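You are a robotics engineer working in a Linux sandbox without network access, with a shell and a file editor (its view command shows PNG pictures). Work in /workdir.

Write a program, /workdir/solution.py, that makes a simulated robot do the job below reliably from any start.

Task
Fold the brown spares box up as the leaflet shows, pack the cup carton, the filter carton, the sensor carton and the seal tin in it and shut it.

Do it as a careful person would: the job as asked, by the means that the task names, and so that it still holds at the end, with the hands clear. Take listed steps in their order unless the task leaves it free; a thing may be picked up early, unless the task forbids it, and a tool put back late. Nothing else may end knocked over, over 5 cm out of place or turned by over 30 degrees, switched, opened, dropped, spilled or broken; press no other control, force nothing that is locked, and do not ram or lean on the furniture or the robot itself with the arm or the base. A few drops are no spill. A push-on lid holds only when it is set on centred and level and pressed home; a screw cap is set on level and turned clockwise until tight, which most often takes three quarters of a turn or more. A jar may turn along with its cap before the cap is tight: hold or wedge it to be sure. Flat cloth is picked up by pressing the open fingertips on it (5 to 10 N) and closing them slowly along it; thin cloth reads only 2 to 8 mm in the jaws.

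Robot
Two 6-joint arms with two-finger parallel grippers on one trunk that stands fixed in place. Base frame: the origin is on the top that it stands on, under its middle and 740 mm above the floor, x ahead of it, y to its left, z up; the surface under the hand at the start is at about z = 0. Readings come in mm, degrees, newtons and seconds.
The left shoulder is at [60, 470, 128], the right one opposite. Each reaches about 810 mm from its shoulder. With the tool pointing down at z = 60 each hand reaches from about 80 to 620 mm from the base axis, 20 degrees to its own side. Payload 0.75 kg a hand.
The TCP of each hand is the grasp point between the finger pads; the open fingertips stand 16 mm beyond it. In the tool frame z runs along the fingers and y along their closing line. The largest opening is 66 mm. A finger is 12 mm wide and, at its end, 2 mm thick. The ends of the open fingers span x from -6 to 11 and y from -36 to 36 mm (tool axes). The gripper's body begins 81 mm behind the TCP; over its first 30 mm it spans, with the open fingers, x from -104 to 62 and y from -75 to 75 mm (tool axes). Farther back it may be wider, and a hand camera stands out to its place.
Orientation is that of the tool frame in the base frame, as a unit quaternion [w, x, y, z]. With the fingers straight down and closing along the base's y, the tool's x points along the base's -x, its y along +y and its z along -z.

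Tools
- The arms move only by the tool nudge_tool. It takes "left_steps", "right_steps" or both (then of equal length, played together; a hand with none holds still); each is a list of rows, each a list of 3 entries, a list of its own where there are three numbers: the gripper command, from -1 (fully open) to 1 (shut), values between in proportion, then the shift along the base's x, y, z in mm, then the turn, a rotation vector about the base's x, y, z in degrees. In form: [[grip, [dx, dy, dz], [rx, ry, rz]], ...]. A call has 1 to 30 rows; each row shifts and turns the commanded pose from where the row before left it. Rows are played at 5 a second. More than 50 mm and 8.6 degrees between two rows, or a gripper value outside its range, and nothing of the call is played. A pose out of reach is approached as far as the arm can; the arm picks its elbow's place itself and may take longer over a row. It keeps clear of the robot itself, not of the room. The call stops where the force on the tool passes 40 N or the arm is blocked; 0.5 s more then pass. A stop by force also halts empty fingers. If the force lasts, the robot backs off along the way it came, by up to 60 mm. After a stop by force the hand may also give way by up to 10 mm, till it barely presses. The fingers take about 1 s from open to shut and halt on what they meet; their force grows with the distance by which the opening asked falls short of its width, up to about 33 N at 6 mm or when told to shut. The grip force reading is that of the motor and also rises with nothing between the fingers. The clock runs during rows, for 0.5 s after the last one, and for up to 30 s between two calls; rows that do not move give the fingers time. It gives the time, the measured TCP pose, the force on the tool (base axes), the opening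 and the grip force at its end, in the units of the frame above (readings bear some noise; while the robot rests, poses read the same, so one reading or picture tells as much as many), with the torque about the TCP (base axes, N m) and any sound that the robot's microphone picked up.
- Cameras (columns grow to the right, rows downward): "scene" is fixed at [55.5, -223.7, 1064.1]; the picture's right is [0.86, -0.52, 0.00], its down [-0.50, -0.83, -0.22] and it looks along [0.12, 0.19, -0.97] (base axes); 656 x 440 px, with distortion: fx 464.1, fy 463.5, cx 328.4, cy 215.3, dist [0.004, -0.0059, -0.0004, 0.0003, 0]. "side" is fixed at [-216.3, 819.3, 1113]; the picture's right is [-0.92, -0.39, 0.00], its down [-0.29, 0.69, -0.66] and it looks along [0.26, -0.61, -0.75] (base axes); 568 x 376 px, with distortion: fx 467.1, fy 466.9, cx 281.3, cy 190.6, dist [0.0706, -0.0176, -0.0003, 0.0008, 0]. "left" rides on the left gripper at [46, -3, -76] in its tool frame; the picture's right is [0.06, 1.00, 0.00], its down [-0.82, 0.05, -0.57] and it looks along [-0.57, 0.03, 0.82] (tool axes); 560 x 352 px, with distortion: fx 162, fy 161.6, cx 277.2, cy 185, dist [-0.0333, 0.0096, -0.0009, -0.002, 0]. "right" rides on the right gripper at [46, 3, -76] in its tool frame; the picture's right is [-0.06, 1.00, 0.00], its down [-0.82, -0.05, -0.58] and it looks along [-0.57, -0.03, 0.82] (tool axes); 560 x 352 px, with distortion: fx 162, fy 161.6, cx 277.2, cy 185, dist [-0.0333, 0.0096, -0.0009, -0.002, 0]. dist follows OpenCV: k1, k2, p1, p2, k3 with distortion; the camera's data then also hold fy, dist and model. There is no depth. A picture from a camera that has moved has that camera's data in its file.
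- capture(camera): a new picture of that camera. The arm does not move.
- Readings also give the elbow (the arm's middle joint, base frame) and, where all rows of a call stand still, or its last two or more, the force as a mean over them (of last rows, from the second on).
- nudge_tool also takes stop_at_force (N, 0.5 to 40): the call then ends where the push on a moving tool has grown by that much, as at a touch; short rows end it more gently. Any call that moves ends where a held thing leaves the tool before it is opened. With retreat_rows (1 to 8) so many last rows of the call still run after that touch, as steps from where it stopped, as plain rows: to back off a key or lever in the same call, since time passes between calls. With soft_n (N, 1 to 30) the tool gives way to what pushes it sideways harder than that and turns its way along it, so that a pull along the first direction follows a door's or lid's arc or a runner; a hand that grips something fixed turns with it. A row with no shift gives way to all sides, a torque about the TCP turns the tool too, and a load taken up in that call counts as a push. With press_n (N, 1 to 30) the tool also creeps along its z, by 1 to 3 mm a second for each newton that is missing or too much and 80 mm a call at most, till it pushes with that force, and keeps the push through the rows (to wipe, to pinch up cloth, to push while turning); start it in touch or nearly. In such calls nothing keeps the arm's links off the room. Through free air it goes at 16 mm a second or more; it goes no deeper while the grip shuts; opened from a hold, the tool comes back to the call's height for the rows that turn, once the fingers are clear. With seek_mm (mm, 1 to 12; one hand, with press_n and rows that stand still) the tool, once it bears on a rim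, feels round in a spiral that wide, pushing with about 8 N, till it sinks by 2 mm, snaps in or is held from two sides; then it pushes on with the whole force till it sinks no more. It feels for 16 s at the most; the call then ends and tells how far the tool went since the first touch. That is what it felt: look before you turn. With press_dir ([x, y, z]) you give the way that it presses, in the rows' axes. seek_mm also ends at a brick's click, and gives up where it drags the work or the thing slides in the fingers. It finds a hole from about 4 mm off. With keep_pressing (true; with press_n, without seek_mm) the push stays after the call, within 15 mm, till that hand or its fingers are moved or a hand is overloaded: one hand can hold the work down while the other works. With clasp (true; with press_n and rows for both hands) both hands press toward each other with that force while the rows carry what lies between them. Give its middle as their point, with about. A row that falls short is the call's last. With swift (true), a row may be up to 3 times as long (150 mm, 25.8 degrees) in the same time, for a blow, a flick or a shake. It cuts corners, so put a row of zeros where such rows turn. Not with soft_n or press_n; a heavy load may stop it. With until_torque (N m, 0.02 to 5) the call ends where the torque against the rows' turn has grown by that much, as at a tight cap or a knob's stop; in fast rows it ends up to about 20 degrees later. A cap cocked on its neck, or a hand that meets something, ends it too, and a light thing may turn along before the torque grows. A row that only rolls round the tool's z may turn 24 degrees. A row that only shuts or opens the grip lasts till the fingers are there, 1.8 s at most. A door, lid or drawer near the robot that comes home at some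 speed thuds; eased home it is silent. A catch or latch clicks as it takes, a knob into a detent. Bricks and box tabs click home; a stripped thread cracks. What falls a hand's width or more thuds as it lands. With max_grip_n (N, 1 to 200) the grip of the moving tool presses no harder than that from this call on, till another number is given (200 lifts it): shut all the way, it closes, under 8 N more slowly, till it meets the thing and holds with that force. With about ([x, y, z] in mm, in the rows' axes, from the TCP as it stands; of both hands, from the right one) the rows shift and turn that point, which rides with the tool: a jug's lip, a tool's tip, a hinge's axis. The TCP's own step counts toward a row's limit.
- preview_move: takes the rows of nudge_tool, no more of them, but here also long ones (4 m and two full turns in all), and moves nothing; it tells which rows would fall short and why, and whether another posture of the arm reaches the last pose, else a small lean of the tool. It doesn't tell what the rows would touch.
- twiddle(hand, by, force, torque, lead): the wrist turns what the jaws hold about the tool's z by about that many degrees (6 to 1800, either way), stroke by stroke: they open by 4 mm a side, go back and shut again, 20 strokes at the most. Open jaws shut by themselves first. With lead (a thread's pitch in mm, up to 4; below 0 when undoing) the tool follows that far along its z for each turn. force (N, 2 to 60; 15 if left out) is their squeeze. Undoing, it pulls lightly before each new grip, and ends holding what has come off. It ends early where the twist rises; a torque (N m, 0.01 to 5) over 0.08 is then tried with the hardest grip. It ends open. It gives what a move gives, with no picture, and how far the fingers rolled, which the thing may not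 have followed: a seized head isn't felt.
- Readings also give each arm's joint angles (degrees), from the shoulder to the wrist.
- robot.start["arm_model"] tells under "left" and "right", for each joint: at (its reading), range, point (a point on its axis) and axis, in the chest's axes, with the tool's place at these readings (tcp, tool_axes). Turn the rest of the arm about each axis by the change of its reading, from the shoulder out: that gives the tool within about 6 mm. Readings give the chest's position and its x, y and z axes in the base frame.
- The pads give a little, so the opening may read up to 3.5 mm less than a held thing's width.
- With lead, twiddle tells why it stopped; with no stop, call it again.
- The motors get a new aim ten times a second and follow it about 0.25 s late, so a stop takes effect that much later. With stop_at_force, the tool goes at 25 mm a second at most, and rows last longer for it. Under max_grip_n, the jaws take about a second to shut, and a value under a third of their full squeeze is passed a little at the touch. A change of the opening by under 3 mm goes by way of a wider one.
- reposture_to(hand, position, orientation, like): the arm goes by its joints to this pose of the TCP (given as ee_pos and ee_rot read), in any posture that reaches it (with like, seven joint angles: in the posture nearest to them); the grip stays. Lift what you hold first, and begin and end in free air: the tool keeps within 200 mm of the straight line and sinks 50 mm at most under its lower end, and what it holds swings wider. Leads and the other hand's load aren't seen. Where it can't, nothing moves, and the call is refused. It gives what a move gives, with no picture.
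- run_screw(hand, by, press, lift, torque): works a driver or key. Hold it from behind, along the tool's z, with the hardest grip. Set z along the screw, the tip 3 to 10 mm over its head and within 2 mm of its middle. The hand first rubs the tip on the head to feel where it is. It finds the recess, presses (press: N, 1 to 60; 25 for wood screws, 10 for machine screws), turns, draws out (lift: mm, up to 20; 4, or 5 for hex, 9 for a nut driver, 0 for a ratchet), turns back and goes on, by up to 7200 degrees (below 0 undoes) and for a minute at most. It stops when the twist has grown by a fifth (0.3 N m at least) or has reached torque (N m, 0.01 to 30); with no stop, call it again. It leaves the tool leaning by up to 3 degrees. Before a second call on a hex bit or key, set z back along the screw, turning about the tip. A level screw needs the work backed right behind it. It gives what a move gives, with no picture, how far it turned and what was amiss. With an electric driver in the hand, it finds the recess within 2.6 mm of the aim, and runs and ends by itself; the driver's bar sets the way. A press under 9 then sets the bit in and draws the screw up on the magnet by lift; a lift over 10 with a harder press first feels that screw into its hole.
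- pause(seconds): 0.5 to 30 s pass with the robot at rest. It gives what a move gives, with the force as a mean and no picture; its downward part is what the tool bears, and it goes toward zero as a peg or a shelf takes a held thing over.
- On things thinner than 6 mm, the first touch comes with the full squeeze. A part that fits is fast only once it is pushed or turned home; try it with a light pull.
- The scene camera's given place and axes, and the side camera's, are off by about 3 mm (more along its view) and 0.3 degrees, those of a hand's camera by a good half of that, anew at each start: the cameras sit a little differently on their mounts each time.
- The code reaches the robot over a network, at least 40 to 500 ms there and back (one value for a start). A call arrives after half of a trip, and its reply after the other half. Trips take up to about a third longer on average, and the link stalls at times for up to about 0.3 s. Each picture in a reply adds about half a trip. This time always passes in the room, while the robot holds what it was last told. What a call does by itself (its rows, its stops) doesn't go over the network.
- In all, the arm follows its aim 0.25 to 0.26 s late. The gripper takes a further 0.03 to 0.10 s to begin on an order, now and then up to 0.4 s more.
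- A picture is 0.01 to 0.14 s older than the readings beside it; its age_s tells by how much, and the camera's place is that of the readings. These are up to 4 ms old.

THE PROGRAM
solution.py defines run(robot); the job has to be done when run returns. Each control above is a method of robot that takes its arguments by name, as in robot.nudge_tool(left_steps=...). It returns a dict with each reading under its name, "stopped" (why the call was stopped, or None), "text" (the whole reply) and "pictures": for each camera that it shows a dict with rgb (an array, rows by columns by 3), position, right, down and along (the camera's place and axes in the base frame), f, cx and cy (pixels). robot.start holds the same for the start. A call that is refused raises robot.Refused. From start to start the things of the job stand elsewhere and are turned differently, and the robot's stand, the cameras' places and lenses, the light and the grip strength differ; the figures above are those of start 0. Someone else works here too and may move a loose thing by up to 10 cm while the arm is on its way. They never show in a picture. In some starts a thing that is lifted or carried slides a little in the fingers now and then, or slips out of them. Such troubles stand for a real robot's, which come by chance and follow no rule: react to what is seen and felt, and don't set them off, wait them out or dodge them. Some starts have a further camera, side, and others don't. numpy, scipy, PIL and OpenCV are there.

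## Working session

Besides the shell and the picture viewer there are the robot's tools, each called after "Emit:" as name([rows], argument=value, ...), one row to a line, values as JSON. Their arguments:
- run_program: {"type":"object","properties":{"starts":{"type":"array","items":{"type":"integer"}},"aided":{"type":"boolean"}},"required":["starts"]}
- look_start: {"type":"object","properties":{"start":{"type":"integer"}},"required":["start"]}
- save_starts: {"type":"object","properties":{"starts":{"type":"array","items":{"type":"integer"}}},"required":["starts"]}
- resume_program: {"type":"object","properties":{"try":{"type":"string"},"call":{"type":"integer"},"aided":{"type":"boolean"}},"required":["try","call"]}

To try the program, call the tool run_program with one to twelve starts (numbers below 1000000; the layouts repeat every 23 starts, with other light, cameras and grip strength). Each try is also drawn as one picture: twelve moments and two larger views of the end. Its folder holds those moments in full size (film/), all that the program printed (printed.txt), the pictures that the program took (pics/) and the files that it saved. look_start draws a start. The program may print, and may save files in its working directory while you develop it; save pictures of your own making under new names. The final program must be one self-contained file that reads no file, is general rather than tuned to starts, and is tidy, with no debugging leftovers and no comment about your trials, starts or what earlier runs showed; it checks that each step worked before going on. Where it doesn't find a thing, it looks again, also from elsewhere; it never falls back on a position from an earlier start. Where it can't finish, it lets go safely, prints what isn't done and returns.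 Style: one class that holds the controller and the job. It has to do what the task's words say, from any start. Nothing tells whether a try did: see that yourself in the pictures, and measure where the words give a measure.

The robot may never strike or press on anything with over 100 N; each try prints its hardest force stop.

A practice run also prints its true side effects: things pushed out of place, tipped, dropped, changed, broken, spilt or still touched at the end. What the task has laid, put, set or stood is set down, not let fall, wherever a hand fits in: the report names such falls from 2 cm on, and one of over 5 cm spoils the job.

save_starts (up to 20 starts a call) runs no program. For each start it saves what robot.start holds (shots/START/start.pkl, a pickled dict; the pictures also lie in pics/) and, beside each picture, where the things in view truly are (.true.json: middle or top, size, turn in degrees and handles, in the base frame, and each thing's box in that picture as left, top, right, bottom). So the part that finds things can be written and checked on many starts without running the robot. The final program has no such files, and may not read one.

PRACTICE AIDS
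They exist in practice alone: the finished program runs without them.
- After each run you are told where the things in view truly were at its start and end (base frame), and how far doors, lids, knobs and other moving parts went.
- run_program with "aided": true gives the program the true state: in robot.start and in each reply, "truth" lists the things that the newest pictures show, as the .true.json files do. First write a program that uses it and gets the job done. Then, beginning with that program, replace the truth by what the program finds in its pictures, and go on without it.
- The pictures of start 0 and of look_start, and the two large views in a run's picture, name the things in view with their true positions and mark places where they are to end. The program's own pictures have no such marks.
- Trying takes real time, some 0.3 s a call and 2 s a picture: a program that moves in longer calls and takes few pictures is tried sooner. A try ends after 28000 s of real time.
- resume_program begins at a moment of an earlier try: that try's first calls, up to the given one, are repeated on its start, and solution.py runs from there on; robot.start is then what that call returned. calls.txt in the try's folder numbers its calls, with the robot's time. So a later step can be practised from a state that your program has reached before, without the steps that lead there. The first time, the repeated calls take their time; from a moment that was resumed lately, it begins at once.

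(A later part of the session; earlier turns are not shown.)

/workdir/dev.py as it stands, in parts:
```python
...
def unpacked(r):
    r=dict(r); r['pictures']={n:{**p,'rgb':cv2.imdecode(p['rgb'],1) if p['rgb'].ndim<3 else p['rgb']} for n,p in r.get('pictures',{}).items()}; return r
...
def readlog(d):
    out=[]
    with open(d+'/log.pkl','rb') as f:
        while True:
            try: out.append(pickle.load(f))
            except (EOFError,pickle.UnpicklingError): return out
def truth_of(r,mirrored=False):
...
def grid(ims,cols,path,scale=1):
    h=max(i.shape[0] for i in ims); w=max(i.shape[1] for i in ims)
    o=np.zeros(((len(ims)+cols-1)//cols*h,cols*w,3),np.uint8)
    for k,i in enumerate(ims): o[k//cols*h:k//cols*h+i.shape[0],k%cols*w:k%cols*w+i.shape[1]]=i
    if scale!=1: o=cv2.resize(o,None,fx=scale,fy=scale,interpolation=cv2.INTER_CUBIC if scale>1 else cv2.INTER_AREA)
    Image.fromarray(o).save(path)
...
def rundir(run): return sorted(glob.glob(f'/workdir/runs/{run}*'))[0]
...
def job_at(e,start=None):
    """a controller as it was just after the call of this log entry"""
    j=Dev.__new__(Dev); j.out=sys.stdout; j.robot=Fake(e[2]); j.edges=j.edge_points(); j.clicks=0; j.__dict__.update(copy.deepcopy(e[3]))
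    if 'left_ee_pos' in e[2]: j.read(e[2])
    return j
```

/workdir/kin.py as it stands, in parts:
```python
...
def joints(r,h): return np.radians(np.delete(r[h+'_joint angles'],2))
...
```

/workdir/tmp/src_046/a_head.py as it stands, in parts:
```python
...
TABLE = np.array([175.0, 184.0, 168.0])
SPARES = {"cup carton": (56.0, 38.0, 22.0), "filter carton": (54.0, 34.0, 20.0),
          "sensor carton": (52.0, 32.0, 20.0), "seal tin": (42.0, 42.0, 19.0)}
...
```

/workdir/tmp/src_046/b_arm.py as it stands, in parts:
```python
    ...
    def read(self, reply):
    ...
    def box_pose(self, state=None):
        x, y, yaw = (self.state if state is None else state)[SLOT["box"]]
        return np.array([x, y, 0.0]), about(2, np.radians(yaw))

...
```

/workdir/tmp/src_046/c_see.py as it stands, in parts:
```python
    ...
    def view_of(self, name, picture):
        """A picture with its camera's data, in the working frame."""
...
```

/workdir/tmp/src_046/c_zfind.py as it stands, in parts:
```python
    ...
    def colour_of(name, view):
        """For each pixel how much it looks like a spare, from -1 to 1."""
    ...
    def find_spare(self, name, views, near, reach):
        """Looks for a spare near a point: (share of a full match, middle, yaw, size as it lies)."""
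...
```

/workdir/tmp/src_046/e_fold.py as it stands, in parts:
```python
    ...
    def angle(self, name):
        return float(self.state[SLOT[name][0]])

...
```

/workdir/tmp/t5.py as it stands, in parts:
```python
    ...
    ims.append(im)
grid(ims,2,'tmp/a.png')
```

```bash
cd /workdir; cat src/b_arm.py | sed -n 60,232p
```

```text
    def solve(self, hand, position, rotation, near):
        """Joint readings at which the TCP truly has this pose."""
        q = near
        for _ in range(2):
            offset, shift, tilt = self.offsets(hand, q, self.state)
            q = self.inverse(hand, tilt.T @ (position - shift), tilt.T @ rotation, q + offset) - offset
        return q

    @staticmethod
    def hand_balls(opening):
        return np.vstack([(FINGER + [0, opening / 2, 0, 0]) * [1, side, 1, 1] for side in (1, -1)] + [PALM])

    def within_reach(self, q):
        """Whether the joints can stand like this, with the open hand as far from the arm's foot as the robot keeps it."""
        if np.any(q < LIMITS[:, 0]) or np.any(q > LIMITS[:, 1]):
            return False
        (position, rotation), own = self.chain("left", q)[:2], self.hand_balls(OPENING)
        x, y, z = (position + own[:, :3] @ rotation.T - [53.0, 477.0, 67.0]).T
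        return (np.hypot(np.maximum(np.hypot(x, y) - 99.0, 0.0), np.maximum(z, 0.0)) - own[:, 3]).min() > 30.0

    # ------------------------------------------------------------------ talking to the robot

    def real(self, hand):
        """The robot's own name for a hand or a camera."""
        return HANDS[1 - HANDS.index(hand)] if self.mirrored and hand in HANDS else hand

    def read(self, reply):
        flip = MIRROR if self.mirrored else np.eye(3)
        for hand in HANDS:
            name = self.real(hand)
            rotation = Rotation.from_quat(np.roll(reply[name + "_ee_rot"], -1)).as_matrix()
            q = np.radians(np.delete(reply[name + "_joint angles"], 2))
            position, axes_now, points, axes = self.chain(hand, q)
            slopes = np.vstack([np.cross(axes, position - points).T / 0.1, np.degrees(axes.T) / 0.14, np.degrees(np.eye(6)) / 0.11])
            misses = np.concatenate([(flip @ reply[name + "_ee_pos"] - position) / 0.1,
                                     turn_of(flip @ rotation @ flip @ axes_now.T) / 0.14, np.zeros(6)])
            self.joints[hand] = q + np.linalg.lstsq(slopes, misses, rcond=None)[0]
            self.width[hand] = reply[name + "_grip_width"]
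            self.force[hand] = flip @ reply[name + "_contact_force"]
        self.clicks += reply["text"].count("click")

    def reposture(self, hand, q):
        """Goes to these joint readings by the joints; afterwards the commanded pose is known exactly."""
        flip = MIRROR if self.mirrored else np.eye(3)
        position, rotation = self.chain(hand, q)[:2]
        quaternion = np.roll(Rotation.from_matrix(flip @ rotation @ flip).as_quat(), 1)
        self.read(self.robot.reposture_to(hand=self.real(hand), position=(flip @ position).tolist(),
                                          orientation=quaternion.tolist(),
                                          like=np.insert(np.degrees(q), 2, 0.0).tolist()))
        self.order[hand] = q.copy()
        self.goal[hand] = self.joints[hand].copy()
        self.way[hand] = np.zeros(6)

    def friction(self, hand, q, way):
        """By how much each joint's command has to lead it to keep it moving this way."""
        lag = self.lag[hand].copy()
        lag[:, 1] -= np.array([0.3, 2.45]) * self.moments(hand, q)[0]
        return np.radians(lag[0] * (1 + way) / 2 + lag[1] * (1 - way) / 2)

    def at_ease(self, hand):
        """The command under which an arm stays where it is and pushes on nothing."""
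        return self.joints[hand] + self.friction(hand, self.joints[hand], np.zeros(6))

    def yielding(self, hand, q, push):
        """By how much each joint's command has to lead it for the fingertips to push with this force."""
        position, rotation, points, axes = self.chain(hand, q)
        torque = np.cross(axes, position + rotation @ TIP - points) @ push / 1000.0
        return torque / STIFFNESS

    def row_for(self, hand, q, opening, push):
        """The robot's rows for one entry of a track, with each joint's command leading it by its friction and by the push."""
        flip = MIRROR if self.mirrored else np.eye(3)
        lead = self.yielding(hand, q, push)
        change = np.degrees(q + lead - self.goal[hand] - self.lead[hand])
        self.way[hand] = np.clip(self.way[hand] + change / 0.06, -1.0, 1.0)
        order = q + lead + self.friction(hand, q, self.way[hand])
        before, after = self.chain(hand, self.order[hand]), self.chain(hand, order)
        shift, twist = flip @ (after[0] - before[0]), turn_of(flip @ after[1] @ before[1].T @ flip)
        parts = int(max(np.linalg.norm(shift) / 49.0, np.linalg.norm(twist) / 8.5)) + 1
        self.goal[hand], self.lead[hand], self.order[hand], self.grip[hand] = q, lead, order, opening
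        return [[float(np.clip(1.0 - 2.0 * opening / OPENING, -1.0, 1.0)), (shift / parts).tolist(), (twist / parts).tolist()]] * parts

    def play(self, tracks, free=False, again=4, **options):
        """Plays tracks of (joint readings, opening, push); moves through free air teach the joints' friction."""
        before_all = dict(self.joints)
        rows, entries = {hand: [] for hand in tracks}, []
        for index in range(max(map(len, tracks.values()))):
            new = {hand: self.row_for(hand, *track[min(index, len(track) - 1)]) for hand, track in tracks.items()}
            count = max(map(len, new.values()))
            for hand, mine in new.items():
                rows[hand] += mine + [[mine[0][0], [0.0] * 3, [0.0] * 3]] * (count - len(mine))
            entries += [index] * count
        for first in range(0, len(entries), 30):
            reply = self.robot.nudge_tool(**{self.real(hand) + "_steps": mine[first:first + 30] for hand, mine in rows.items()}, **options)
            self.read(reply)
            if reply["stopped"] or "out of reach" in reply["text"]:
                self.order.update({hand: self.at_ease(hand) for hand in (HANDS if reply["stopped"] else tracks)})
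                if not again or "left the tool" not in str(reply["stopped"]):
                    self.goal, self.pushing = dict(self.joints), {hand: np.zeros(3) for hand in HANDS}
                    raise Trouble(reply["stopped"] or "a pose was out of reach")
                row = re.search(r"row (\d+)", reply["stopped"])
                done = entries[min(first + (int(row[1]) if row else 30), len(entries)) - 1]
                rest = {hand: [(self.goal[hand], self.grip[hand], self.pushing[hand])] for hand in HANDS}
                rest.update({hand: track[min(done, len(track) - 1):] for hand, track in tracks.items()})
                return self.play(rest, False, again - 1, **options)
        for hand in tracks if free else ():
            short = np.degrees(self.goal[hand] - self.joints[hand])
            moved = np.degrees(np.abs(self.joints[hand] - before_all[hand])) > 0.1
            for row, way in enumerate((1, -1)):
                self.lag[hand][row] += 0.6 * np.clip(short, -0.6, 0.6) * (self.way[hand] == way) * (moved | (short * way > 0))

    # ------------------------------------------------------------------ moves

    def box_pose(self, state=None):
        x, y, yaw = (self.state if state is None else state)[SLOT["box"]]
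        return np.array([x, y, 0.0]), about(2, np.radians(yaw))

    def place(self, point, rotation, finger=0, opening=0.0):
        """Pose of the TCP that brings a fingertip (+1, -1; 0 for the middle) to a point of the box frame."""
        origin, yaw = self.box_pose()
        return origin + yaw @ (point - rotation @ (TIP + [0.0, finger * opening / 2, 0.0])), yaw @ rotation

    def fingertip(self, hand, finger=0):
        """Where a fingertip is, in the box frame."""
        origin, yaw = self.box_pose()
        position, rotation = self.tool(hand)
        return yaw.T @ (position + rotation @ (TIP + [0.0, finger * self.width[hand] / 2, 0.0]) - origin)

    def here(self, hand, opening):
        """The stop at which a hand stands."""
        return Stop(self.fingertip(hand), self.box_pose()[1].T @ self.tool(hand, self.goal[hand])[1], 0, opening)

    def wait(self, seconds):
        self.read(self.robot.pause(seconds=seconds))

    def track(self, hand, stops, step=12.0):
        """Rows through stops of (pose, opening, push in the base frame), in straight lines of the fingertips."""
        q, opening, push = self.goal[hand], self.grip[hand], self.pushing[hand]
        position, rotation = self.tool(hand, q)
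        rows = []
        for (new_position, new_rotation), new_opening, new_push in stops:
            tip, new_tip = position + rotation @ TIP, new_position + new_rotation @ TIP
            swing = turn_of(new_rotation @ rotation.T)
            count = int(max(np.linalg.norm(new_tip - tip) / step, np.linalg.norm(swing) / min(6.5, step / 2),
                            abs(new_opening - opening) / 14.0, np.linalg.norm(new_push - push) / 2.5)) + 1
            for share in np.arange(1, count + 1) / count:
                now = turn(swing * share) @ rotation
                q = np.clip(self.solve(hand, tip + (new_tip - tip) * share - now @ TIP, now, q), *ENDS.T)
                rows.append((q, opening + (new_opening - opening) * share, push + (new_push - push) * share))
            position, rotation, opening, push = new_position, new_rotation, new_opening, new_push
        self.pushing[hand] = push
        return rows

    def move(self, hand, stops, step=12.0, free=False, **options):
        """Goes through stops of (point, rotation, finger, opening, push), all in the box frame."""
        yaw = self.box_pose()[1]
        stops = [(self.place(*stop[:4]), stop.opening, yaw @ stop.push) for stop in stops]
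        self.play({hand: self.track(hand, stops, step)}, free, **options)

    def move_both(self, left, right, step=12.0):
        """Takes each hand to a stop, both in the same time."""
        yaw = self.box_pose()[1]
        tracks = {hand: self.track(hand, [(self.place(*stop[:4]), stop.opening, yaw @ stop.push)], step)
                  for hand, stop in zip(HANDS, (left, right))}
        count = max(map(len, tracks.values()))
        self.play({hand: [track[index * len(track) // count] for index in range(count)] for hand, track in tracks.items()})

    def swing(self, hand, start, end):
        """Joint readings for the rows that take the joints straight from one posture to another."""
        poses = [self.chain(hand, start + (end - start) * share) for share in np.linspace(0.0, 1.0, 13)]
        count = int(12 * max(max(np.linalg.norm(b[0] - a[0]) / 30.0, np.linalg.norm(turn_of(b[1] @ a[1].T)) / 6.5)
                             for a, b in zip(poses, poses[1:]))) + 1
        return [start + (end - start) * share for share in np.arange(1, count + 1) / count]
```

```bash
cd /workdir; cat src/c_see.py
```

```text
    # ------------------------------------------------------------------ pictures

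    def view_of(self, name, picture):
        """A picture with its camera's data, in the working frame."""
        rgb, cx, dist = picture["rgb"], picture["cx"], np.array(picture.get("dist", np.zeros(5)), float)
        position = np.array(picture["position"], float)
        rotation = Rotation.from_matrix(np.array([picture["right"], picture["down"], picture["along"]]).T).as_matrix()
        if self.mirrored:
            rgb, cx, dist = rgb[:, ::-1], rgb.shape[1] - 1 - cx, dist * [1, 1, 1, -1, 1]
            position, rotation = MIRROR @ position, MIRROR @ rotation @ np.diag([-1.0, 1.0, 1.0])
        view = {"name": name, "dist": dist, "position": position, "rotation": rotation, "jolt": np.zeros(6),
                "focus": np.array([picture["f"], picture.get("fy", picture["f"])]), "middle": np.array([cx, picture["cy"]]),
                "joints": dict(self.joints)}
        if name in HANDS:
            tcp, axes = self.chain(name, self.joints[name])[:2]
            view.update(position=axes.T @ (position - tcp), rotation=axes.T @ rotation)
        rgb = cv2.GaussianBlur(np.ascontiguousarray(rgb, np.float32), (0, 0), 0.6)
        rgb = rgb * self.gain(view, rgb)
        light = rgb.mean(2)
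        red, green = (rgb[..., 0] - rgb[..., 1]) / (light + 20.0), (rgb[..., 1] - rgb[..., 2]) / (light + 20.0)
        brown = red + 0.3 * green
        card = 1.0 * ((brown > 0.16) & (light > 40.0)) - 1.0 * ((brown < 0.12) & (light > 115.0))
        view.update(rgb=rgb, light=light, red=red, green=green, brown=brown, card=card)
        return view

    def gain(self, view, rgb):
        """Gains that give the table its usual colour, from the first picture of this camera that shows enough of it."""
        name = self.real(view["name"])
        if name not in self.gains:
            pixels = self.project(view, self.camera(view), np.array(list(product(range(0, 340, 8), range(-400, 400, 8), [0.0]))))
            colours = np.stack([self.sample(rgb[..., band], pixels, 0.0) for band in range(3)], 1)
            colours = colours[colours.mean(1) > max(70.0, 0.7 * np.percentile(colours.mean(1), 95))]
            if len(colours) < 300:
                return 1.0
            order = np.argsort(colours[:, 0] / colours[:, 1])
            self.gains[name] = TABLE / np.median(colours[order[len(order) // 20:len(order) // 4]], 0)
        return self.gains[name]

    def capture(self, name):
        if name in HANDS:
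            self.wait(0.5)
        return self.view_of(name, self.robot.capture(camera=self.real(name))["pictures"][self.real(name)])

    def camera(self, view, state=None):
        """True place and axes of the camera that took a picture."""
        state = self.state if state is None else state
        name = view["name"]
        error = state[SLOT[name]][-6:]
        position, rotation = view["position"] + error[:3], turn(error[3:]) @ view["rotation"]
        if name in HANDS:
            tcp, axes = self.tool(name, view["joints"][name], state)
            position, rotation = tcp + axes @ position, axes @ rotation
        return position + view["jolt"][:3], turn(view["jolt"][3:]) @ rotation

    @staticmethod
    def project(view, camera, points):
        """Pixels of points; NaN for points far outside the field of view."""
        local = (points - camera[0]) @ camera[1]
        depth = np.where(local[..., 2] > 5.0, local[..., 2], np.nan)
        x, y = local[..., 0] / depth, local[..., 1] / depth
        k, r2 = view["dist"], x * x + y * y
        scale = 1.0 + k[0] * np.minimum(r2, 5.0) + k[1] * np.minimum(r2, 5.0) ** 2
        return np.stack([x * scale + 2 * k[2] * x * y + k[3] * (r2 + 2 * x * x),
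                         y * scale + k[2] * (r2 + 2 * y * y) + 2 * k[3] * x * y], -1) * view["focus"] + view["middle"]

    @staticmethod
    def sample(image, pixels, outside=np.nan):
        pixels = np.nan_to_num(pixels, nan=-9.0)
        return map_coordinates(image, [pixels[..., 1], pixels[..., 0]], order=1, cval=outside)

    def see_fingers(self, view):
        """Learns how a hand's camera sits on its mount from where its picture shows the fingertips."""
        hand, steps = view["name"], np.arange(-7.0, 7.1, 0.25)
        slot = SLOT[hand][-6:]

        def pixels(error, y):
            camera = view["position"] + error[:3], turn(error[3:]) @ view["rotation"]
            return self.project(view, camera, np.array([[x, y, TIP[2]] for x in (0.5, 2.5, 4.5, 6.5)]))

        for y in (self.width[hand] / 2, -self.width[hand] / 2):
            error = self.state[slot]
            edge = pixels(error, y)
            inward = unit(pixels(error, 0.9 * y) - edge)
            profile = self.sample(view["light"], edge[:, None] + steps[:, None] * inward[:, None]).mean(0)
            rise = np.gradient(profile)
            near = np.abs(steps - steps[rise.argmax()]) <= 2.0
            if np.ptp(profile[near]) > 55.0:
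                slope = np.zeros(len(self.state))
                slope[slot] = [((pixels(error + 0.01 * way, y) - edge) * inward).sum(1).mean() / 0.01 for way in np.eye(6)]
                gain = self.cover @ slope / (slope @ self.cover @ slope + 0.3 ** 2)
                self.state = self.state + gain * np.average(steps, weights=near * np.maximum(rise, 0.0) ** 2)
                self.cover = self.cover - np.outer(gain, slope @ self.cover)

    # ------------------------------------------------------------------ the model of the box

    @staticmethod
    def outline(name):
        _, a, b, rest = PANELS[name]
        return np.array([a, b] + rest)

    def edge_points(self):
        """Points along every panel's outline: panel, place on the blank, outward direction."""
        panel, points, normals = [], [], []
        for index, name in enumerate(PANELS):
            corners = self.outline(name)
            for a, b in zip(corners, np.roll(corners, -1, 0)):
                length = np.linalg.norm(b - a)
                if length > 12.0:
                    along = (b - a) / length
                    for distance in np.linspace(3.0, length - 3.0, int(length / 4.5)):
                        panel.append(index)
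                        points.append([*(a + along * distance), CARD / 2])
                        normals.append([along[1], -along[0], 0.0])
        return np.array(panel), np.array(points), np.array(normals)

    def frames(self, state=None, local=False):
        """For each panel the shift and rotation that take its points on the blank to where they are."""
        state = self.state if state is None else state
        frames = {"floor": (np.zeros(3), np.eye(3)) if local else self.box_pose(state)}
        for name in CREASES:
            parent, a, b, _ = PANELS[name]
            pivot = np.array([*a, CARD / 2])
            fold = turn(unit([b[0] - a[0], b[1] - a[1], 0.0]) * state[SLOT[name][0]])
            shift, rotation = frames[parent]
            frames[name] = (shift + rotation @ (pivot - fold @ pivot), rotation @ fold)
        return frames

    def hits(self, frames, eye, targets):
        """Per panel and sight line, how far along the line from the eye to the target it is met (inf if not)."""
        reach = np.full((len(PANELS), len(targets)), np.inf)
        for index, name in enumerate(PANELS):
            shift, rotation = frames[name]
            start, lines = (eye - shift) @ rotation, (targets - eye) @ rotation
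            corners = self.outline(name)
            sides = np.roll(corners, -1, 0) - corners
            normals = np.stack([sides[:, 1], -sides[:, 0]], 1)
            slopes = np.concatenate([lines[:, :2] @ normals.T, lines[:, 2:], -lines[:, 2:]], 1)
            gaps = np.concatenate([((corners - start[:2]) * normals).sum(1), [CARD - start[2], start[2]]])
            cuts = gaps / np.where(np.abs(slopes) < 1e-9, 1e-9, slopes)
            enter = np.where(slopes <= -1e-9, cuts, 0.0).max(1)
            leave = np.where(slopes > -1e-9, cuts, np.inf).min(1)
            reach[index] = np.where(enter < leave, enter, np.inf)
        return reach

    def placed(self, frames):
        """The edge points where they now are, and the rotation of the panel of each."""
        panel, points, _ = self.edges
        shifts, rotations = (np.array([frames[name][part] for name in PANELS])[panel] for part in (0, 1))
        return shifts + np.einsum("nij,nj->ni", rotations, points), rotations

    def silhouette(self, view, state):
        """The pixels of a picture that the box should cover."""
        points, rotations = self.placed(self.frames(state))
        pixels = self.project(view, self.camera(view, state), points[:, None] + rotations[:, None, :, 2] * [[-CARD / 2], [CARD / 2]])
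        mask = np.zeros(view["light"].shape, np.uint8)
        for index in range(len(PANELS)):
            mine = pixels[(self.edges[0] == index)[:, None] & np.isfinite(pixels[..., 0])]
            if len(mine) > 2:
                cv2.fillConvexPoly(mask, cv2.convexHull(np.int32(4 * np.clip(mine, -4000, 4000))), 1, shift=2)
        return mask > 0

    def seen_edges(self, view, state):
        """The model's edge points that a camera sees, with their pixels, outward directions and what lies behind."""
        camera, frames = self.camera(view, state), self.frames(state)
        panel, (points, rotations) = self.edges[0], self.placed(frames)
        normals, faces = np.einsum("nij,nj->ni", rotations, self.edges[2]), rotations[:, :, 2]
        along = np.cross(faces, normals)
        across = unit(np.cross(along, points - camera[0]))
        across *= np.sign((across * normals).sum(1))[:, None]
        points = points + faces * (CARD / 2 * np.sign((across * faces).sum(1)))[:, None]
        pixels = self.project(view, camera, points)
        height, width = view["light"].shape
        keep = np.all((pixels > 2) & (pixels < [width - 3, height - 3]), 1)
        panel, points, along, across, pixels = panel[keep], points[keep], along[keep], across[keep], pixels[keep]
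        grain = np.linalg.norm(points - camera[0], axis=1)[:, None] / view["focus"][0]
        behind = self.hits(frames, camera[0], points + across * np.maximum(2.0 * grain, 1.5)).min(0)
        tangent = unit(self.project(view, camera, points + along) - pixels)
        outward = np.stack([tangent[:, 1], -tangent[:, 0]], 1)
        outward *= np.sign(((self.project(view, camera, points + across) - pixels) * outward).sum(1))[:, None]
        return {"panel": panel, "points": points, "pixels": pixels, "outward": outward, "behind": behind,
                "camera": camera, "frames": frames}

    def edge_offsets(self, view, edges, radius):
        """How far out along its normal the card truly ends at each edge point, and whether that was seen."""
        steps = np.arange(-radius - 1.5, radius + 1.6, 0.5)
        lines = edges["pixels"][:, None] + steps[None, :, None] * edges["outward"][:, None]
        brown, light = self.sample(view["brown"], lines), self.sample(view["light"], lines, 0.0)
        drop = np.nan_to_num(brown[:, :-6] - brown[:, 6:])
        drop[np.minimum(light[:, :-6], light[:, 6:]) < 62.0] = 0.0
        best = drop.argmax(1)
        found = (drop.max(1) > 0.08) & (best > 0) & (best < drop.shape[1] - 1) & np.isinf(edges["behind"])
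        best, rows = np.clip(best, 1, drop.shape[1] - 2), np.arange(len(best))
        a, b, c = drop[rows, best - 1], drop[rows, best], drop[rows, best + 1]
        return steps[3:-3][best] + 0.25 * (a - c) / np.minimum(a - 2 * b + c, -1e-6), found

    def edge_slopes(self, view, edges, state):
        """Change of each edge point's pixel along its normal with the state, and with a jolt of the camera."""
        camera, points, frames = edges["camera"], edges["points"], edges["frames"]
        slope = np.stack([((self.project(view, camera, points + 0.1 * axis) - edges["pixels"]) * edges["outward"]).sum(1)
                          for axis in np.eye(3)], 1) / 0.1
        by_camera = -np.concatenate([slope, np.radians(np.cross(points - camera[0], slope))], 1)
        by_state = np.zeros((len(points), len(state)))
        for index in SLOT[view["name"]]:
            moved = self.camera(view, state + 0.01 * (np.arange(len(state)) == index))
            by_state[:, index] = by_camera @ np.concatenate([moved[0] - camera[0], turn_of(moved[1] @ camera[1].T)]) / 0.01
        by_state[:, SLOT["box"][:2]] = slope[:, :2]
        by_state[:, SLOT["box"][2]] = np.radians(np.cross(points - frames["floor"][0], slope))[:, 2]
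        for index, name in enumerate(PANELS):
            mine = edges["panel"] == index
            while name != "floor":
                parent, a, b, _ = PANELS[name]
                shift, rotation = frames[name]
                lever = np.cross(points[mine] - shift - rotation @ [*a, CARD / 2], slope[mine])
                by_state[mine, SLOT[name][0]] = np.radians(lever @ rotation @ unit([b[0] - a[0], b[1] - a[1], 0.0]))
                name = parent
        return by_state, by_camera

    def fit(self, views, radii=(8, 5, 3, 2)):
        """Fits the state to the card's edges in these pictures, looking for them within so many pixels."""
        size = len(self.state)
        total = size + 6 * len(views)
        prior = np.zeros((total, total))
        prior[:size, :size] = np.linalg.inv(self.cover)
        jolts = [[0.7] * 3 + [0.15] * 3 if view["name"] in HANDS else [0.5] * 3 + [0.02] * 3 for view in views]
        prior[size:, size:] = np.diag(1.0 / np.ravel(jolts) ** 2)
        change = np.zeros(total)
        for radius in radii:
            slopes, offsets = [], []
            state = self.state + change[:size]
            for index, view in enumerate(views):
                view["jolt"] = change[size + 6 * index:size + 6 * index + 6]
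                edges = self.seen_edges(view, state)
                offset, found = self.edge_offsets(view, edges, radius)
                by_state, by_camera = self.edge_slopes(view, edges, state)
                slope = np.zeros((len(offset), total))
                slope[:, :size], slope[:, size + 6 * index:size + 6 * index + 6] = by_state, by_camera
                slopes.append(slope[found])
                offsets.append(offset[found])
            slope, offset = np.nan_to_num(np.concatenate(slopes)), np.concatenate(offsets)
            step, noise = np.zeros(total), max(1.0, radius / 2.5)
            for scale in (3.0, 2.0, 1.5, 1.0, 1.0, 1.0):
                weight = 1.0 / (1.0 + ((offset - slope @ step) / (scale * noise)) ** 2) ** 2 / (1.3 * noise) ** 2
                information = prior + slope.T @ (slope * weight[:, None])
                step = np.linalg.solve(information, slope.T @ (weight * offset) - prior @ change)
            change += step
        self.state = self.state + change[:size]
        self.cover = np.linalg.inv(information)[:size, :size]

    def loosen(self, **spreads):
        """Allows for things having moved."""
        for name, spread in spreads.items():
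            slot = SLOT[name]
            self.cover[slot, slot] += np.square(spread)

    def mismatch(self, views):
        """The share of the box's silhouette in which the pictures show something else."""
        covered = np.concatenate([view["card"][self.silhouette(view, self.state)] for view in views])
        return ((covered < 0).sum() + 1) / ((covered != 0).sum() + 1)

    def measure(self, views, name):
        """Tries a crease at all angles. Gives whether one of them suits the pictures much better than the assumed one."""
        shift, rotation = self.frames()[name]
        middle = shift + rotation @ [*PANELS[name][1], 0.0] / 2 + rotation @ [*PANELS[name][2], 0.0] / 2
        grains = [max(np.linalg.norm(self.camera(view)[0] - middle), 120.0) / view["focus"][0] for view in views]

        def area(angle):
            state = self.shaped({name: angle})
            return sum(view["card"][self.silhouette(view, state)].sum() * grain ** 2 for view, grain in zip(views, grains))

        best = max(np.arange(0.0, 112.0, 3.0), key=area)
        better = abs(best - self.angle(name)) > 4.0 and area(best) > area(self.angle(name)) + 250.0 * len(views)
        if better:
            self.assume({name: best})
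        return better

    def look(self, *hands, doubtful=()):
        """Fits the estimate to new pictures; the doubtful creases may stand at any angle. Gives how far the box has moved."""
        fixed = [self.capture(name) for name in (self.fixed if doubtful or not hands else self.fixed[:1])]
        views = fixed + [self.capture(hand) for hand in hands]
        self.loosen(box=[4.0, 4.0, 1.5], **{hand: WANDER for hand in hands},
                    **{name: [6.0 if name in doubtful else 1.5] for name in CREASES
                       if name in doubtful or name in ("back", "lid") and self.angle(name) > 5.0})
        start, cover = self.state.copy(), self.cover

        def refit(angles, pose):
            self.state, self.cover = start.copy(), cover
            self.assume({**angles, "box": pose})
            self.fit(views)

        self.fit(views)
        for _ in range(2):
            if any([self.measure(views, name) for name in doubtful]):
                refit({name: self.angle(name) for name in doubtful}, start[SLOT["box"]])
        mismatch, kept = self.mismatch(fixed), (self.state, self.cover)
        if mismatch > 0.07:
            refit({name: self.angle(name) for name in doubtful}, self.find_box(fixed)[1])
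            if self.mismatch(fixed) > 0.8 * mismatch:
                self.state, self.cover = kept
        return self.offset(self.state[SLOT["box"]], start[SLOT["box"]])

    @staticmethod
    def offset(pose, other):
        """How far the corners of the box lie apart in two poses, roughly."""
        return np.hypot(np.linalg.norm(pose[:2] - other[:2]), 2.5 * (pose[2] - other[2]))
```

```bash
cd /workdir; grep -v "  look\|choose\|peck" runs/046_start101/out.txt | tail -12 | cut -c1-200; grep -v "  look\|choose\|peck" runs/046_start106/out.txt | tail -10 | cut -c1-200
cat > tmp/a.py <<'E'
from dev import *
ims=[]
for run in ('046_start101','046_start106'):
    d=rundir(run); L=readlog(d)
    caps=[i for i,e in enumerate(L) if e[0]=='capture' and e[1]['camera'] in ('scene','side')]
    for i in caps[-2:]:
        e=L[i]; e=e[:2]+(unpacked(e[2]),)+e[3:]; j=job_at(e); n=e[1]['camera']; v=j.view_of(n,e[2]['pictures'][n])
        print(run,i,n,j.mirrored,{k:np.round(x[0]) for k,x in j.spares.items()},[ (t['name'],t['centre'],t.get('yaw'),t.get('tilt')) for t in e[2].get('truth',[]) if 'filter' in t['name']])
        print([ (k,j.find_spare(k,[v],np.array([170.,-170.]),320.)) for k in ['filter carton']])
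        ims.append(v['rgb'].clip(0,255).astype(np.uint8))
        ims.append(np.repeat(((j.colour_of('filter carton',v)+1)*127).astype(np.uint8)[...,None],3,2))
grid(ims,4,'tmp/a.png',0.75)
E
python3 -c "import sys; sys.path.insert(0,'.'); exec(open('tmp/a.py').read())"
```

```text
[309] make_room [202.7   4.5  -1.7] (np.float64(16.504641384268105), array([178.7, -10.5,  18.3]))
[350]   done back 37/39 lid 14/nan w+ 95/95
[350] STEP 13 fold_flap t 736 box [178.4 -12.7  18.9]
[382]   done back 37/34 lid 11/16 flap 64/62
[382] STEP 14 pack cup carton t 793 box [192.8  -4.6   3. ]
[402] STEP 15 pack filter carton t 833 box [192.1  -3.9   3. ]
[407] TROUBLE the filter carton is not to be seen
[420] TROUBLE the filter carton is not to be seen
[433] TROUBLE the filter carton is not to be seen
[446] TROUBLE the filter carton is not to be seen
[459] TROUBLE the filter carton is not to be seen
[463] END t 874 dbox [1.  1.2 0.2] be+ 77/84
[353] STEP 13 fold_flap t 822 box [181.6 -10.5  11.1]
[385]   done back 38/32 lid 11/18 flap 64/62
[385] STEP 14 pack cup carton t 891 box [192.1  -0.7   3.6]
[406] STEP 15 pack filter carton t 941 box [193.9  -3.    4.2]
[411] TROUBLE the filter carton is not to be seen
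[424] TROUBLE the filter carton is not to be seen
[437] TROUBLE the filter carton is not to be seen
[450] TROUBLE the filter carton is not to be seen
[463] TROUBLE the filter carton is not to be seen
[467] END t 1002 dbox [ 4.5 -0.4 -0.1] lid 14/18 fe+ 86/90 be+ 79/87 w- 102/96
046_start101 458 scene False {'sensor carton': array([ 282., -279.]), 'seal tin': array([ 260., -197.]), 'cup carton': array([247.,  19.])} [('filter carton', [170.0, -216.0, 14.0], 101.0, 0)]
[('filter carton', (0.6759734749794006, array([ 175., -220.]), np.int64(103)))]
046_start101 459 side False {'sensor carton': array([ 282., -279.]), 'seal tin': array([ 260., -197.]), 'cup carton': array([247.,  19.])} [('filter carton', [170.0, -216.0, 14.0], 101.0, 0)]
[('filter carton', (0.2809629738330841, array([377., 142.]), np.int64(139)))]
046_start106 462 scene False {'sensor carton': array([ 176., -164.]), 'seal tin': array([  89., -177.]), 'cup carton': array([237.,  22.])} [('filter carton', [97.0, -261.0, 14.0], -175.0, 0)]
[('filter carton', (0.7083039879798889, array([ 103., -262.]), np.int64(4)))]
046_start106 463 side False {'sensor carton': array([ 176., -164.]), 'seal tin': array([  89., -177.]), 'cup carton': array([237.,  22.])} [('filter carton', [97.0, -261.0, 14.0], -175.0, 0)]
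[('filter carton', (0.24334733188152313, array([408., 154.]), np.int64(106)))]
```

View /workdir/tmp/a.png

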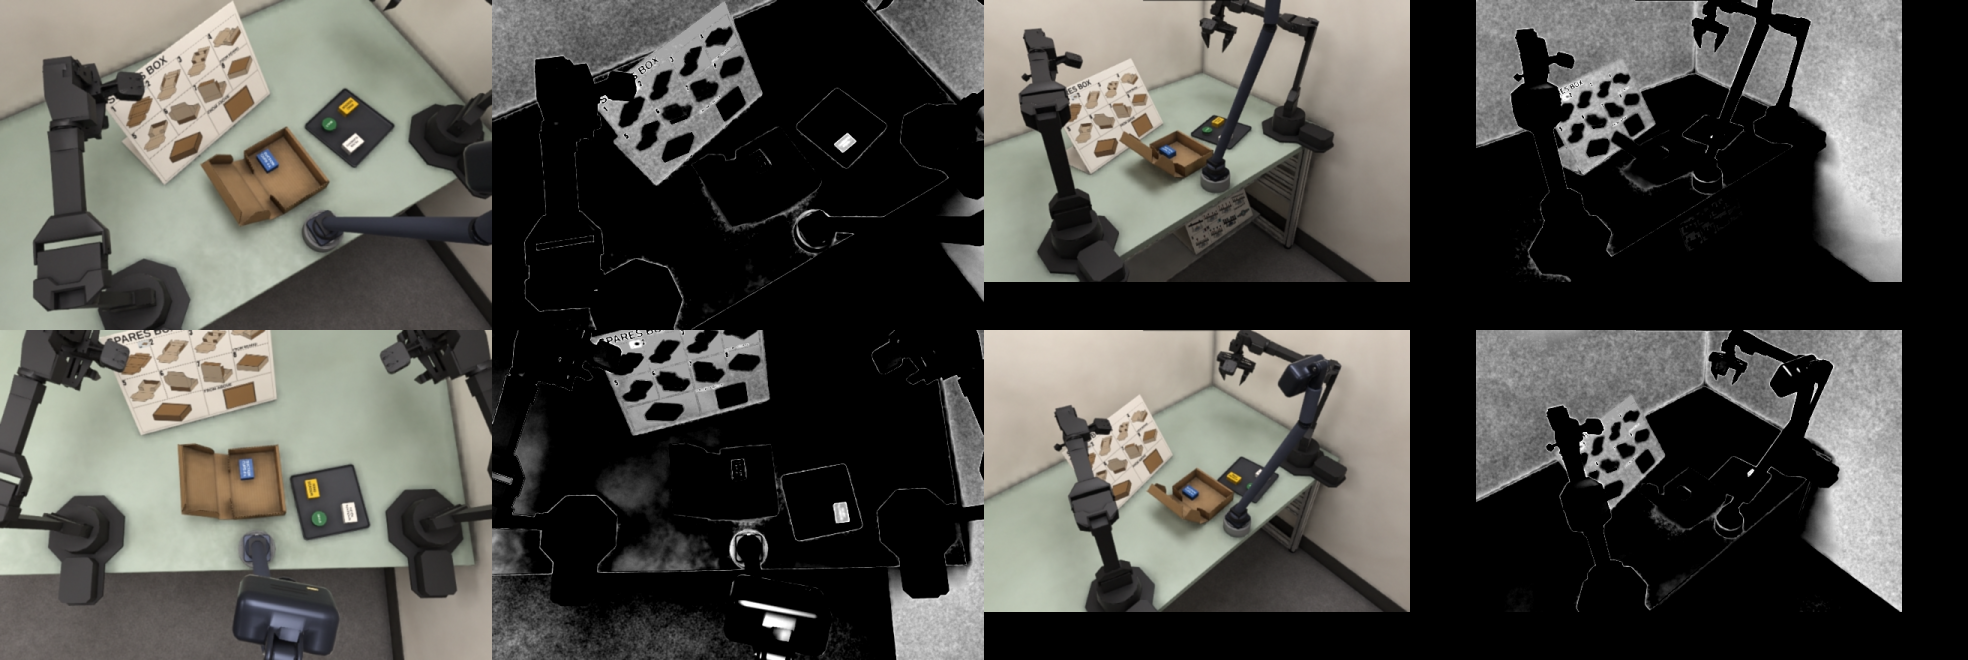

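```bash
cd /workdir; cat > tmp/a.py <<'E'
from dev import *
for run in sorted(glob.glob('runs/046_*')):
    L=readlog(run)
    caps=[i for i,e in enumerate(L) if e[0]=='capture' and e[1]['camera'] in ('scene','side') and any(n=='begin' for n,_ in e[4])]
    line=run[-3:]
    for i in caps:
        e=L[i]; e=e[:2]+(unpacked(e[2]),)+e[3:]; j=job_at(e); n=e[1]['camera']; v=j.view_of(n,e[2]['pictures'][n])
        T={t['name']:t for t in L[0][2].get('truth',[])}
        line+=' | '+n
        for k in SPARES:
            s,m,y=j.find_spare(k,[v],np.array([170.,-170.]),320.)
            t=np.array(T[k]['centre'][:2])*[1,-1 if j.mirrored else 1] if k in T else np.nan
            line+=f' {s:.2f}({np.linalg.norm(m-t):.0f})'
    print(line)
E
python3 -c "import sys; sys.path.insert(0,'.'); exec(open('tmp/a.py').read())"; grep -n "STEP 18" runs/046_start108/out.txt;  python3 show.py 046_start108 462 492
```

```text
101 | scene 0.85(6) 0.69(6) 0.89(4) 0.70(5) | side 0.34(13) 0.28(312) 0.82(12) 0.45(12)
102 | scene 0.80(7) 0.77(7) 0.83(8) 0.69(9) | side 0.80(12) 0.74(12) 0.84(11) 0.59(11)
103 | scene 0.88(3) 0.86(3) 0.85(4) 0.80(4) | side 0.25(510) 0.34(503) 0.79(7) 0.62(9)
104 | scene 0.88(6) 0.76(5) 0.91(6) 0.77(6) | side 0.81(5) 0.64(5) 0.83(6) 0.65(8)
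105 | scene 0.89(4) 0.88(4) 0.93(4) 0.83(4) | side 0.80(6) 0.40(6) 0.87(5) 0.63(6)
106 | scene 0.90(1) 0.71(1) 0.91(1) 0.85(2) | side 0.82(7) 0.25(428) 0.86(8) 0.23(478)
107 | scene 0.86(9) 0.85(8) 0.89(8) 0.75(8) | side 0.44(21) 0.62(24) 0.81(20) 0.54(22)
108 | scene 0.89(13) 0.92(12) 0.93(13) 0.84(12) | side 0.83(2) 0.82(4) 0.89(1) 0.73(1)
109 | scene 0.87(4) 0.90(4) 0.86(4) 0.83(5) | side 0.75(8) 0.60(9) 0.84(6) 0.55(8)
110 | scene 0.86(9) 0.72(9) 0.90(8) 0.73(8) | side 0.77(2) 0.75(2) 0.83(1) 0.59(1)
111 | scene 0.90(5) 0.88(4) 0.90(4) 0.79(5) | side 0.84(4) 0.78(5) 0.71(4) 0.72(4)
113 | scene 0.88(5) 0.80(5) 0.89(5) 0.83(5) | side 0.79(9) 0.60(7) 0.86(8) 0.65(9)
110:[456] STEP 18 shut t 937 box [195.   -5.4   4.8]
462 shut19 r [0.8 -73.4 29.9] err[1 2 2] F[-6 -8 3] w50.1 box[195 -4 5 0] front=89 rim=86 inner=93 back=30 flap=61 s+=90 be+=85 s-=89 be-=83
463 shut20.prepare11.travel35 l [27.2 274.3 110.9] err[30 65 73] F[9 -4 0] w56.0 box[195 -2 5 0] lid=20 w+=96
464 shut20.prepare11.travel35 l [-1.2 213.8 35.4] err[2 4 -2] F[3 -1 4] w56.0 box[195 -2 5 0] w-=97
466 t20.prepare12.look3.capture2.wait1 box[195 -2 5 0]
468 shut21 l [-4. 53. 52.3] err[-2 7 -6] F[-5 20 9] w62.3 box[196 -5 5 0] back=91 lid=73 flap=63 be+=90 be-=90
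469 shut23 r [-2.7 -119.8 63.4] err[-3 1 -3] F[6 9 -4] w50.1 box[196 -6 5 0] lid=77
470 shut24.prepare11.travel35 r [-1.2 -104. 124.2] err[-1 0 1] F[-1 0 -7] w0.2 box[196 -6 5 0]
472 t24.prepare12.look3.capture2.wait1 box[196 -7 5 0]
474 shut25 r [-0.2 -74.7 89.5] err[0 3 3] F[-5 -9 0] w0.2 box[196 -7 5 0]
475 shut26 r [1.9 -48.7 74.1] err[2 0 3] F[-5 -14 2] w0.2 box[196 1 5 0] back=86 lid=84 flap=59
476 shut28.move_both6 l [-6.4 49.2 48.1] err[-4 5 -7] F[-4 11 4] w63.5 r [-0. -45.5 75.5] err[0 3 3] F[1 -1 -7] w0.2 box[197 1 5 0] back=90 flap=50
477 shut28.move_both6 l [-5.1 48.3 48.8] err[-3 5 -5] F[-4 13 6] w63.0 r [0.4 -48.6 64.5] err[0 1 1] F[1 2 5] w0.2 box[198 -1 5 0] flap=44
478 shut28.move_both6 l [-3.8 46.9 48.8] err[-2 4 -3] F[-5 14 6] w62.9 r [1.4 -48. 59.5] err[1 3 4] F[2 3 8] w0.2 box[198 -2 5 0] lid=86 flap=28
479 shut28.move_both6 l [-3.4 44.7 49.] err[-2 2 -1] F[-4 10 6] w62.2 r [1.3 -47.9 56.1] err[1 3 5] F[1 2 7] w0.2 box[199 -4 5 0] lid=88 flap=9
480 shut29 l [-2.9 44.6 50.4] err[-2 2 2] F[-4 15 12] w61.8 box[199 -4 5 0] flap=7
481 shut30 r [-0.8 -82.6 81.8] err[-1 0 -1] F[7 9 -4] w0.2 box[199 -4 5 0]
482 shut31 l [-2.4 42.7 52.2] err[-2 0 6] F[-5 13 14] w61.0 box[199 -6 5 0]
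483 shut32.wait1 box[200 -6 5 0]
484 shut33 l [2.8 75.3 112.4] err[4 5 -3] F[-1 0 -8] w65.9 box[204 -6 4 0] back=86 lid=78 flap=29
487 shut35.look3.capture2.wait1 box[204 -6 4 0]
489 shut35.look3.capture2.wait1 box[204 -6 4 0]
491 back_off11.reposture5 box[204 -6 4 0]
492 back_off10.release3 r [-7.5 -82.3 81.9] err[0 1 0] F[7 8 -1] w16.0 box[204 -6 4 0] flap=33
```

```bash
cd /workdir; cat > tmp/a.py <<'E'
from dev import *
for run in sorted(glob.glob('runs/046_*')):
    L=readlog(run); line=run[-3:]; n=0
    for i,e in enumerate(L):
        w=[x for x in e[4] if x[0]=='shut']
        if w and w[0][1] in (21,23,25,26,28,29) and e[0]=='nudge_tool':
            j=job_at(e); t=truth_of(e[2],j.mirrored)
            if w[0][1]==21:
                line+=f" \n  {i} F{(j.box_pose()[1].T@j.force['left']).round()} roll {np.degrees(j.joints['left'][5]):.0f}"
            line+=f" |{w[0][1]}: {t['back']:.0f}+{t['lid']:.0f} f{t['flap']:.0f}"
            if w[0][1]==25: line+=f" est {j.angle('back'):.0f}+{j.angle('lid'):.0f} f{j.angle('flap'):.0f}"
    print(line)
E
python3 -c "import sys; sys.path.insert(0,'.'); exec(open('tmp/a.py').read())"
```

```text
101
102 
  426 F[-4. 14. -0.] roll 34 |21: 90+64 f59 |23: 90+63 f59 |25: 90+62 f59 est 94+59 f62 |26: 89+64 f123 |28: 88+71 f118 |28: 89+74 f121 |28: 88+78 f117 |28: 88+81 f116 |29: 90+81 f121
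103 
  485 F[-4. 13.  0.] roll 48 |21: 90+68 f62 |23: 90+68 f62 |25: 90+67 f62 est 92+66 f65 |26: 89+69 f119 |28: 90+70 f120 |28: 90+74 f118 |28: 90+78 f114 |28: 90+80 f117 |29: 90+82 f120
104 
  473 F[-3. 17.  1.] roll 49 |21: 91+64 f61 |23: 90+62 f61 |25: 90+62 f61 est 91+62 f63 |26: 90+63 f126 |28: 90+67 f123 |28: 90+71 f123 |28: 90+75 f123 |28: 90+78 f123 |29: 90+79 f123
105 
  563 F[-3. 13.  1.] roll 35 |21: 90+63 f62 
  564 F[-3. 13.  1.] roll 43 |21: 90+65 f62 |23: 90+65 f62 |25: 90+64 f62 est 93+63 f66 |26: 89+66 f130 |28: 87+72 f122 |28: 87+76 f122 |28: 87+80 f122 |28: 88+82 f123 |29: 87+83 f122
106
107 
  464 F[-5. 13.  1.] roll 34 |21: 90+66 f61 |23: 90+66 f61 |25: 90+65 f61 est 91+65 f63 |26: 89+66 f118 |28: 90+70 f119 |28: 90+74 f119 |28: 90+78 f119 |28: 90+80 f117 |29: 90+82 f120
108 
  468 F[-5. 20.  9.] roll 44 |21: 91+73 f63 |23: 90+77 f62 |25: 90+77 f62 est 93+67 f62 |26: 86+84 f59 |28: 90+84 f50 |28: 90+84 f44 |28: 91+86 f28 |28: 90+88 f9 |29: 91+88 f7 
  524 F[-4. 17.  6.] roll 46 |21: 90+71 f34 |23: 90+74 f33 |25: 90+74 f33 est 94+68 f31 |26: 87+90 f25 |28: 87+85 f24 |28: 87+88 f24 |28: 89+89 f18 |28: 89+89 f7 |29: 90+89 f6 
  567 F[-4. 16.  5.] roll 47 |21: 90+71 f33 |23: 90+75 f32 |25: 90+76 f32 est 94+68 f31 |26: 86+82 f64 
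  597 F[-4. 19.  5.] roll 48 |21: 90+71 f36 |23: 90+75 f34 |25: 90+75 f34 est 94+68 f33 |26: 87+90 f23 |28: 87+85 f24 |28: 88+88 f24 |28: 89+88 f15 |28: 90+89 f6 |29: 90+88 f4 
  640 F[-2. 17.  4.] roll 48 |21: 90+71 f31 |23: 90+73 f31 |25: 90+73 f31 est 94+68 f30 |26: 87+90 f26 |28: 87+86 f25 |28: 87+89 f25 |28: 87+91 f8 |28: 87+92 f-14 |29: 87+92 f-20
109 
  473 F[-3. 10.  4.] roll 37 |21: 90+68 f62 
  474 F[-4. 13.  2.] roll 43 |21: 90+70 f62 |23: 90+70 f62 |25: 90+69 f62 est 85+74 f65 |26: 90+69 f104 |28: 90+71 f130 |28: 90+75 f127 |28: 90+81 f122 |28: 90+82 f121 |29: 90+82 f121
110
111 
  461 F[-5. 14.  1.] roll 33 |21: 90+62 f62 |23: 90+60 f62 |25: 90+59 f62 est 91+61 f63 |26: 89+61 f119 |28: 90+66 f115 |28: 90+70 f116 |28: 90+73 f116 |28: 90+76 f116 |29: 90+78 f117
113 
  511 F[-4. 12.  1.] roll 45 |21: 90+68 f63 |23: 90+68 f63 |25: 90+67 f63 est 85+73 f65 |26: 90+67 f107 |28: 90+72 f116 |28: 90+75 f116 |28: 89+81 f113 |28: 90+82 f115 |29: 90+82 f119
```

```bash
cd /workdir; python3 show.py 046_start110 180 203; cat > tmp/a.py <<'E'
from dev import *
for run in sorted(glob.glob('runs/046_*')):
    L=readlog(run); line=run[-3:]; n=0; last=None
    for i,e in enumerate(L):
        w=[x for x in e[4] if x[0]=='fold_front']
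        if w and e[0]=='nudge_tool':
            j=job_at(e); t=truth_of(e[2],j.mirrored)
            s=f"{t['back ear+']:.0f}"
            if s!=last: line+=f" {i}.{w[0][1]}:{s}"
            last=s
    print(line)
E
python3 -c "import sys; sys.path.insert(0,'.'); exec(open('tmp/a.py').read())"
```

```text
180 fold_front6.tip_box12 l [96.2 24.5 65.] err[0 1 -1] F[9 -9 -4] w1.7 box[201 96 3 10] back=2 s+=85
181 fold_front7 r [52.9 -150.2 7.7] err[3 0 1] F[-6 -12 4] w0.1 box[201 97 3 10] front=2 fe-=82
182 fold_front8.set_down4 l [96.6 17.7 23.6] err[0 1 1] F[2 -1 19] w2.2 box[200 95 2 0] front=22 rim=9 inner=8 back=0 s+=89
183 fold_front9 r [50.4 -122.3 54.7] err[0 1 -1] F[-6 -12 -1] w0.1 box[200 95 2 0] front=46 fe+=87
186 fold_front11.look3.capture2.wait1 box[200 95 2 0]
188 fold_front16 r [50.2 -112.3 67.6] err[0 -1 -2] F[-6 -12 -2] w0.1 box[199 95 2 0] front=58 rim=7 inner=6 fe-=83
189 fold_front16 r [49.3 -101. 76.6] err[-1 0 -2] F[-7 -13 -1] w19.8 box[199 95 2 0] front=74 rim=6 inner=5 fe+=89 fe-=86
190 fold_front16 r [49.2 -89.1 76.9] err[-1 1 0] F[-5 -14 2] w49.7 box[199 95 2 0] front=90 fe-=90
191 fold_front16 r [49.5 -67.2 60.6] err[0 -1 0] F[-6 -17 3] w63.9 box[199 95 2 0] rim=35 inner=13 fe+=92 fe-=94
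192 fold_front16 r [49.2 -51.4 39.6] err[-1 -1 -1] F[-6 -17 4] w56.1 box[199 95 2 0] rim=73 s-=86 fe-=98
193 fold_front16 r [48.2 -50.3 26.3] err[-2 1 -3] F[5 15 2] w59.0 box[199 95 2 0] rim=97 inner=10 fe+=90 s-=90 fe-=90 STOP
194 fold_front16 l [96. 17.3 23.3] err[0 2 0] F[1 0 2] w2.2 r [47.8 -52.3 24.9] err[-2 -1 -5] F[1 3 3] w48.2 box[200 97 1 0] inner=19 STOP
195 fold_front16 l [96.1 17.5 23.5] err[0 2 0] F[10 -6 26] w2.2 r [47.5 -51.4 23.] err[-2 0 -7] F[-6 -14 4] w48.2 box[200 97 1 0]
196 fold_front16 r [47.8 -60.1 16.] err[-2 -4 -8] F[-8 -14 4] w46.4 box[200 97 1 0] inner=40
197 fold_front16 r [49.3 -65.5 10.3] err[-1 -6 -9] F[-8 -15 3] w36.2 box[200 97 2 0] inner=59
198 fold_front16 r [49.8 -63.7 11.6] err[0 -2 -5] F[-8 -14 0] w28.9 box[200 97 2 0] inner=62
199 fold_front17 r [49.6 -63.3 11.4] err[0 0 0] F[10 25 1] w28.1 box[200 96 2 0]
200 fold_front18.release3 l [98. 16.8 22.7] err[3 -1 0] F[-1 1 -8] w20.0 box[198 90 2 0] inner=58 be+=66
201 fold_front18.release4 l [95. 47.6 67.8] err[0 3 -3] F[9 -9 -2] w20.0 box[198 90 2 0] inner=61
202 fold_front19.withdraw2.travel35 l [94.3 47.3 69.] err[28 -41 -213] F[-1 0 4] w20.0 box[198 90 2 0] inner=58 STOP
203 fold_front19.withdraw2.travel35 l [66.7 90.1 280.3] err[0 1 -2] F[8 -11 8] w20.0 r [47.6 -65.5 12.9] err[-2 -2 1] F[-3 -7 -4] w27.2 box[198 91 2 1]
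101 166.4:81 199.19:80
102 148.4:81 182.20:80
103 175.4:80
104 166.4:80 201.20:79
105 164.4:81 199.20:80
106 168.4:81
107 185.4:81 219.20:80
108 163.4:81 197.20:80
109 184.4:80
110 167.4:81 200.18:66
111 188.4:80
113 201.4:81 236.20:80
```

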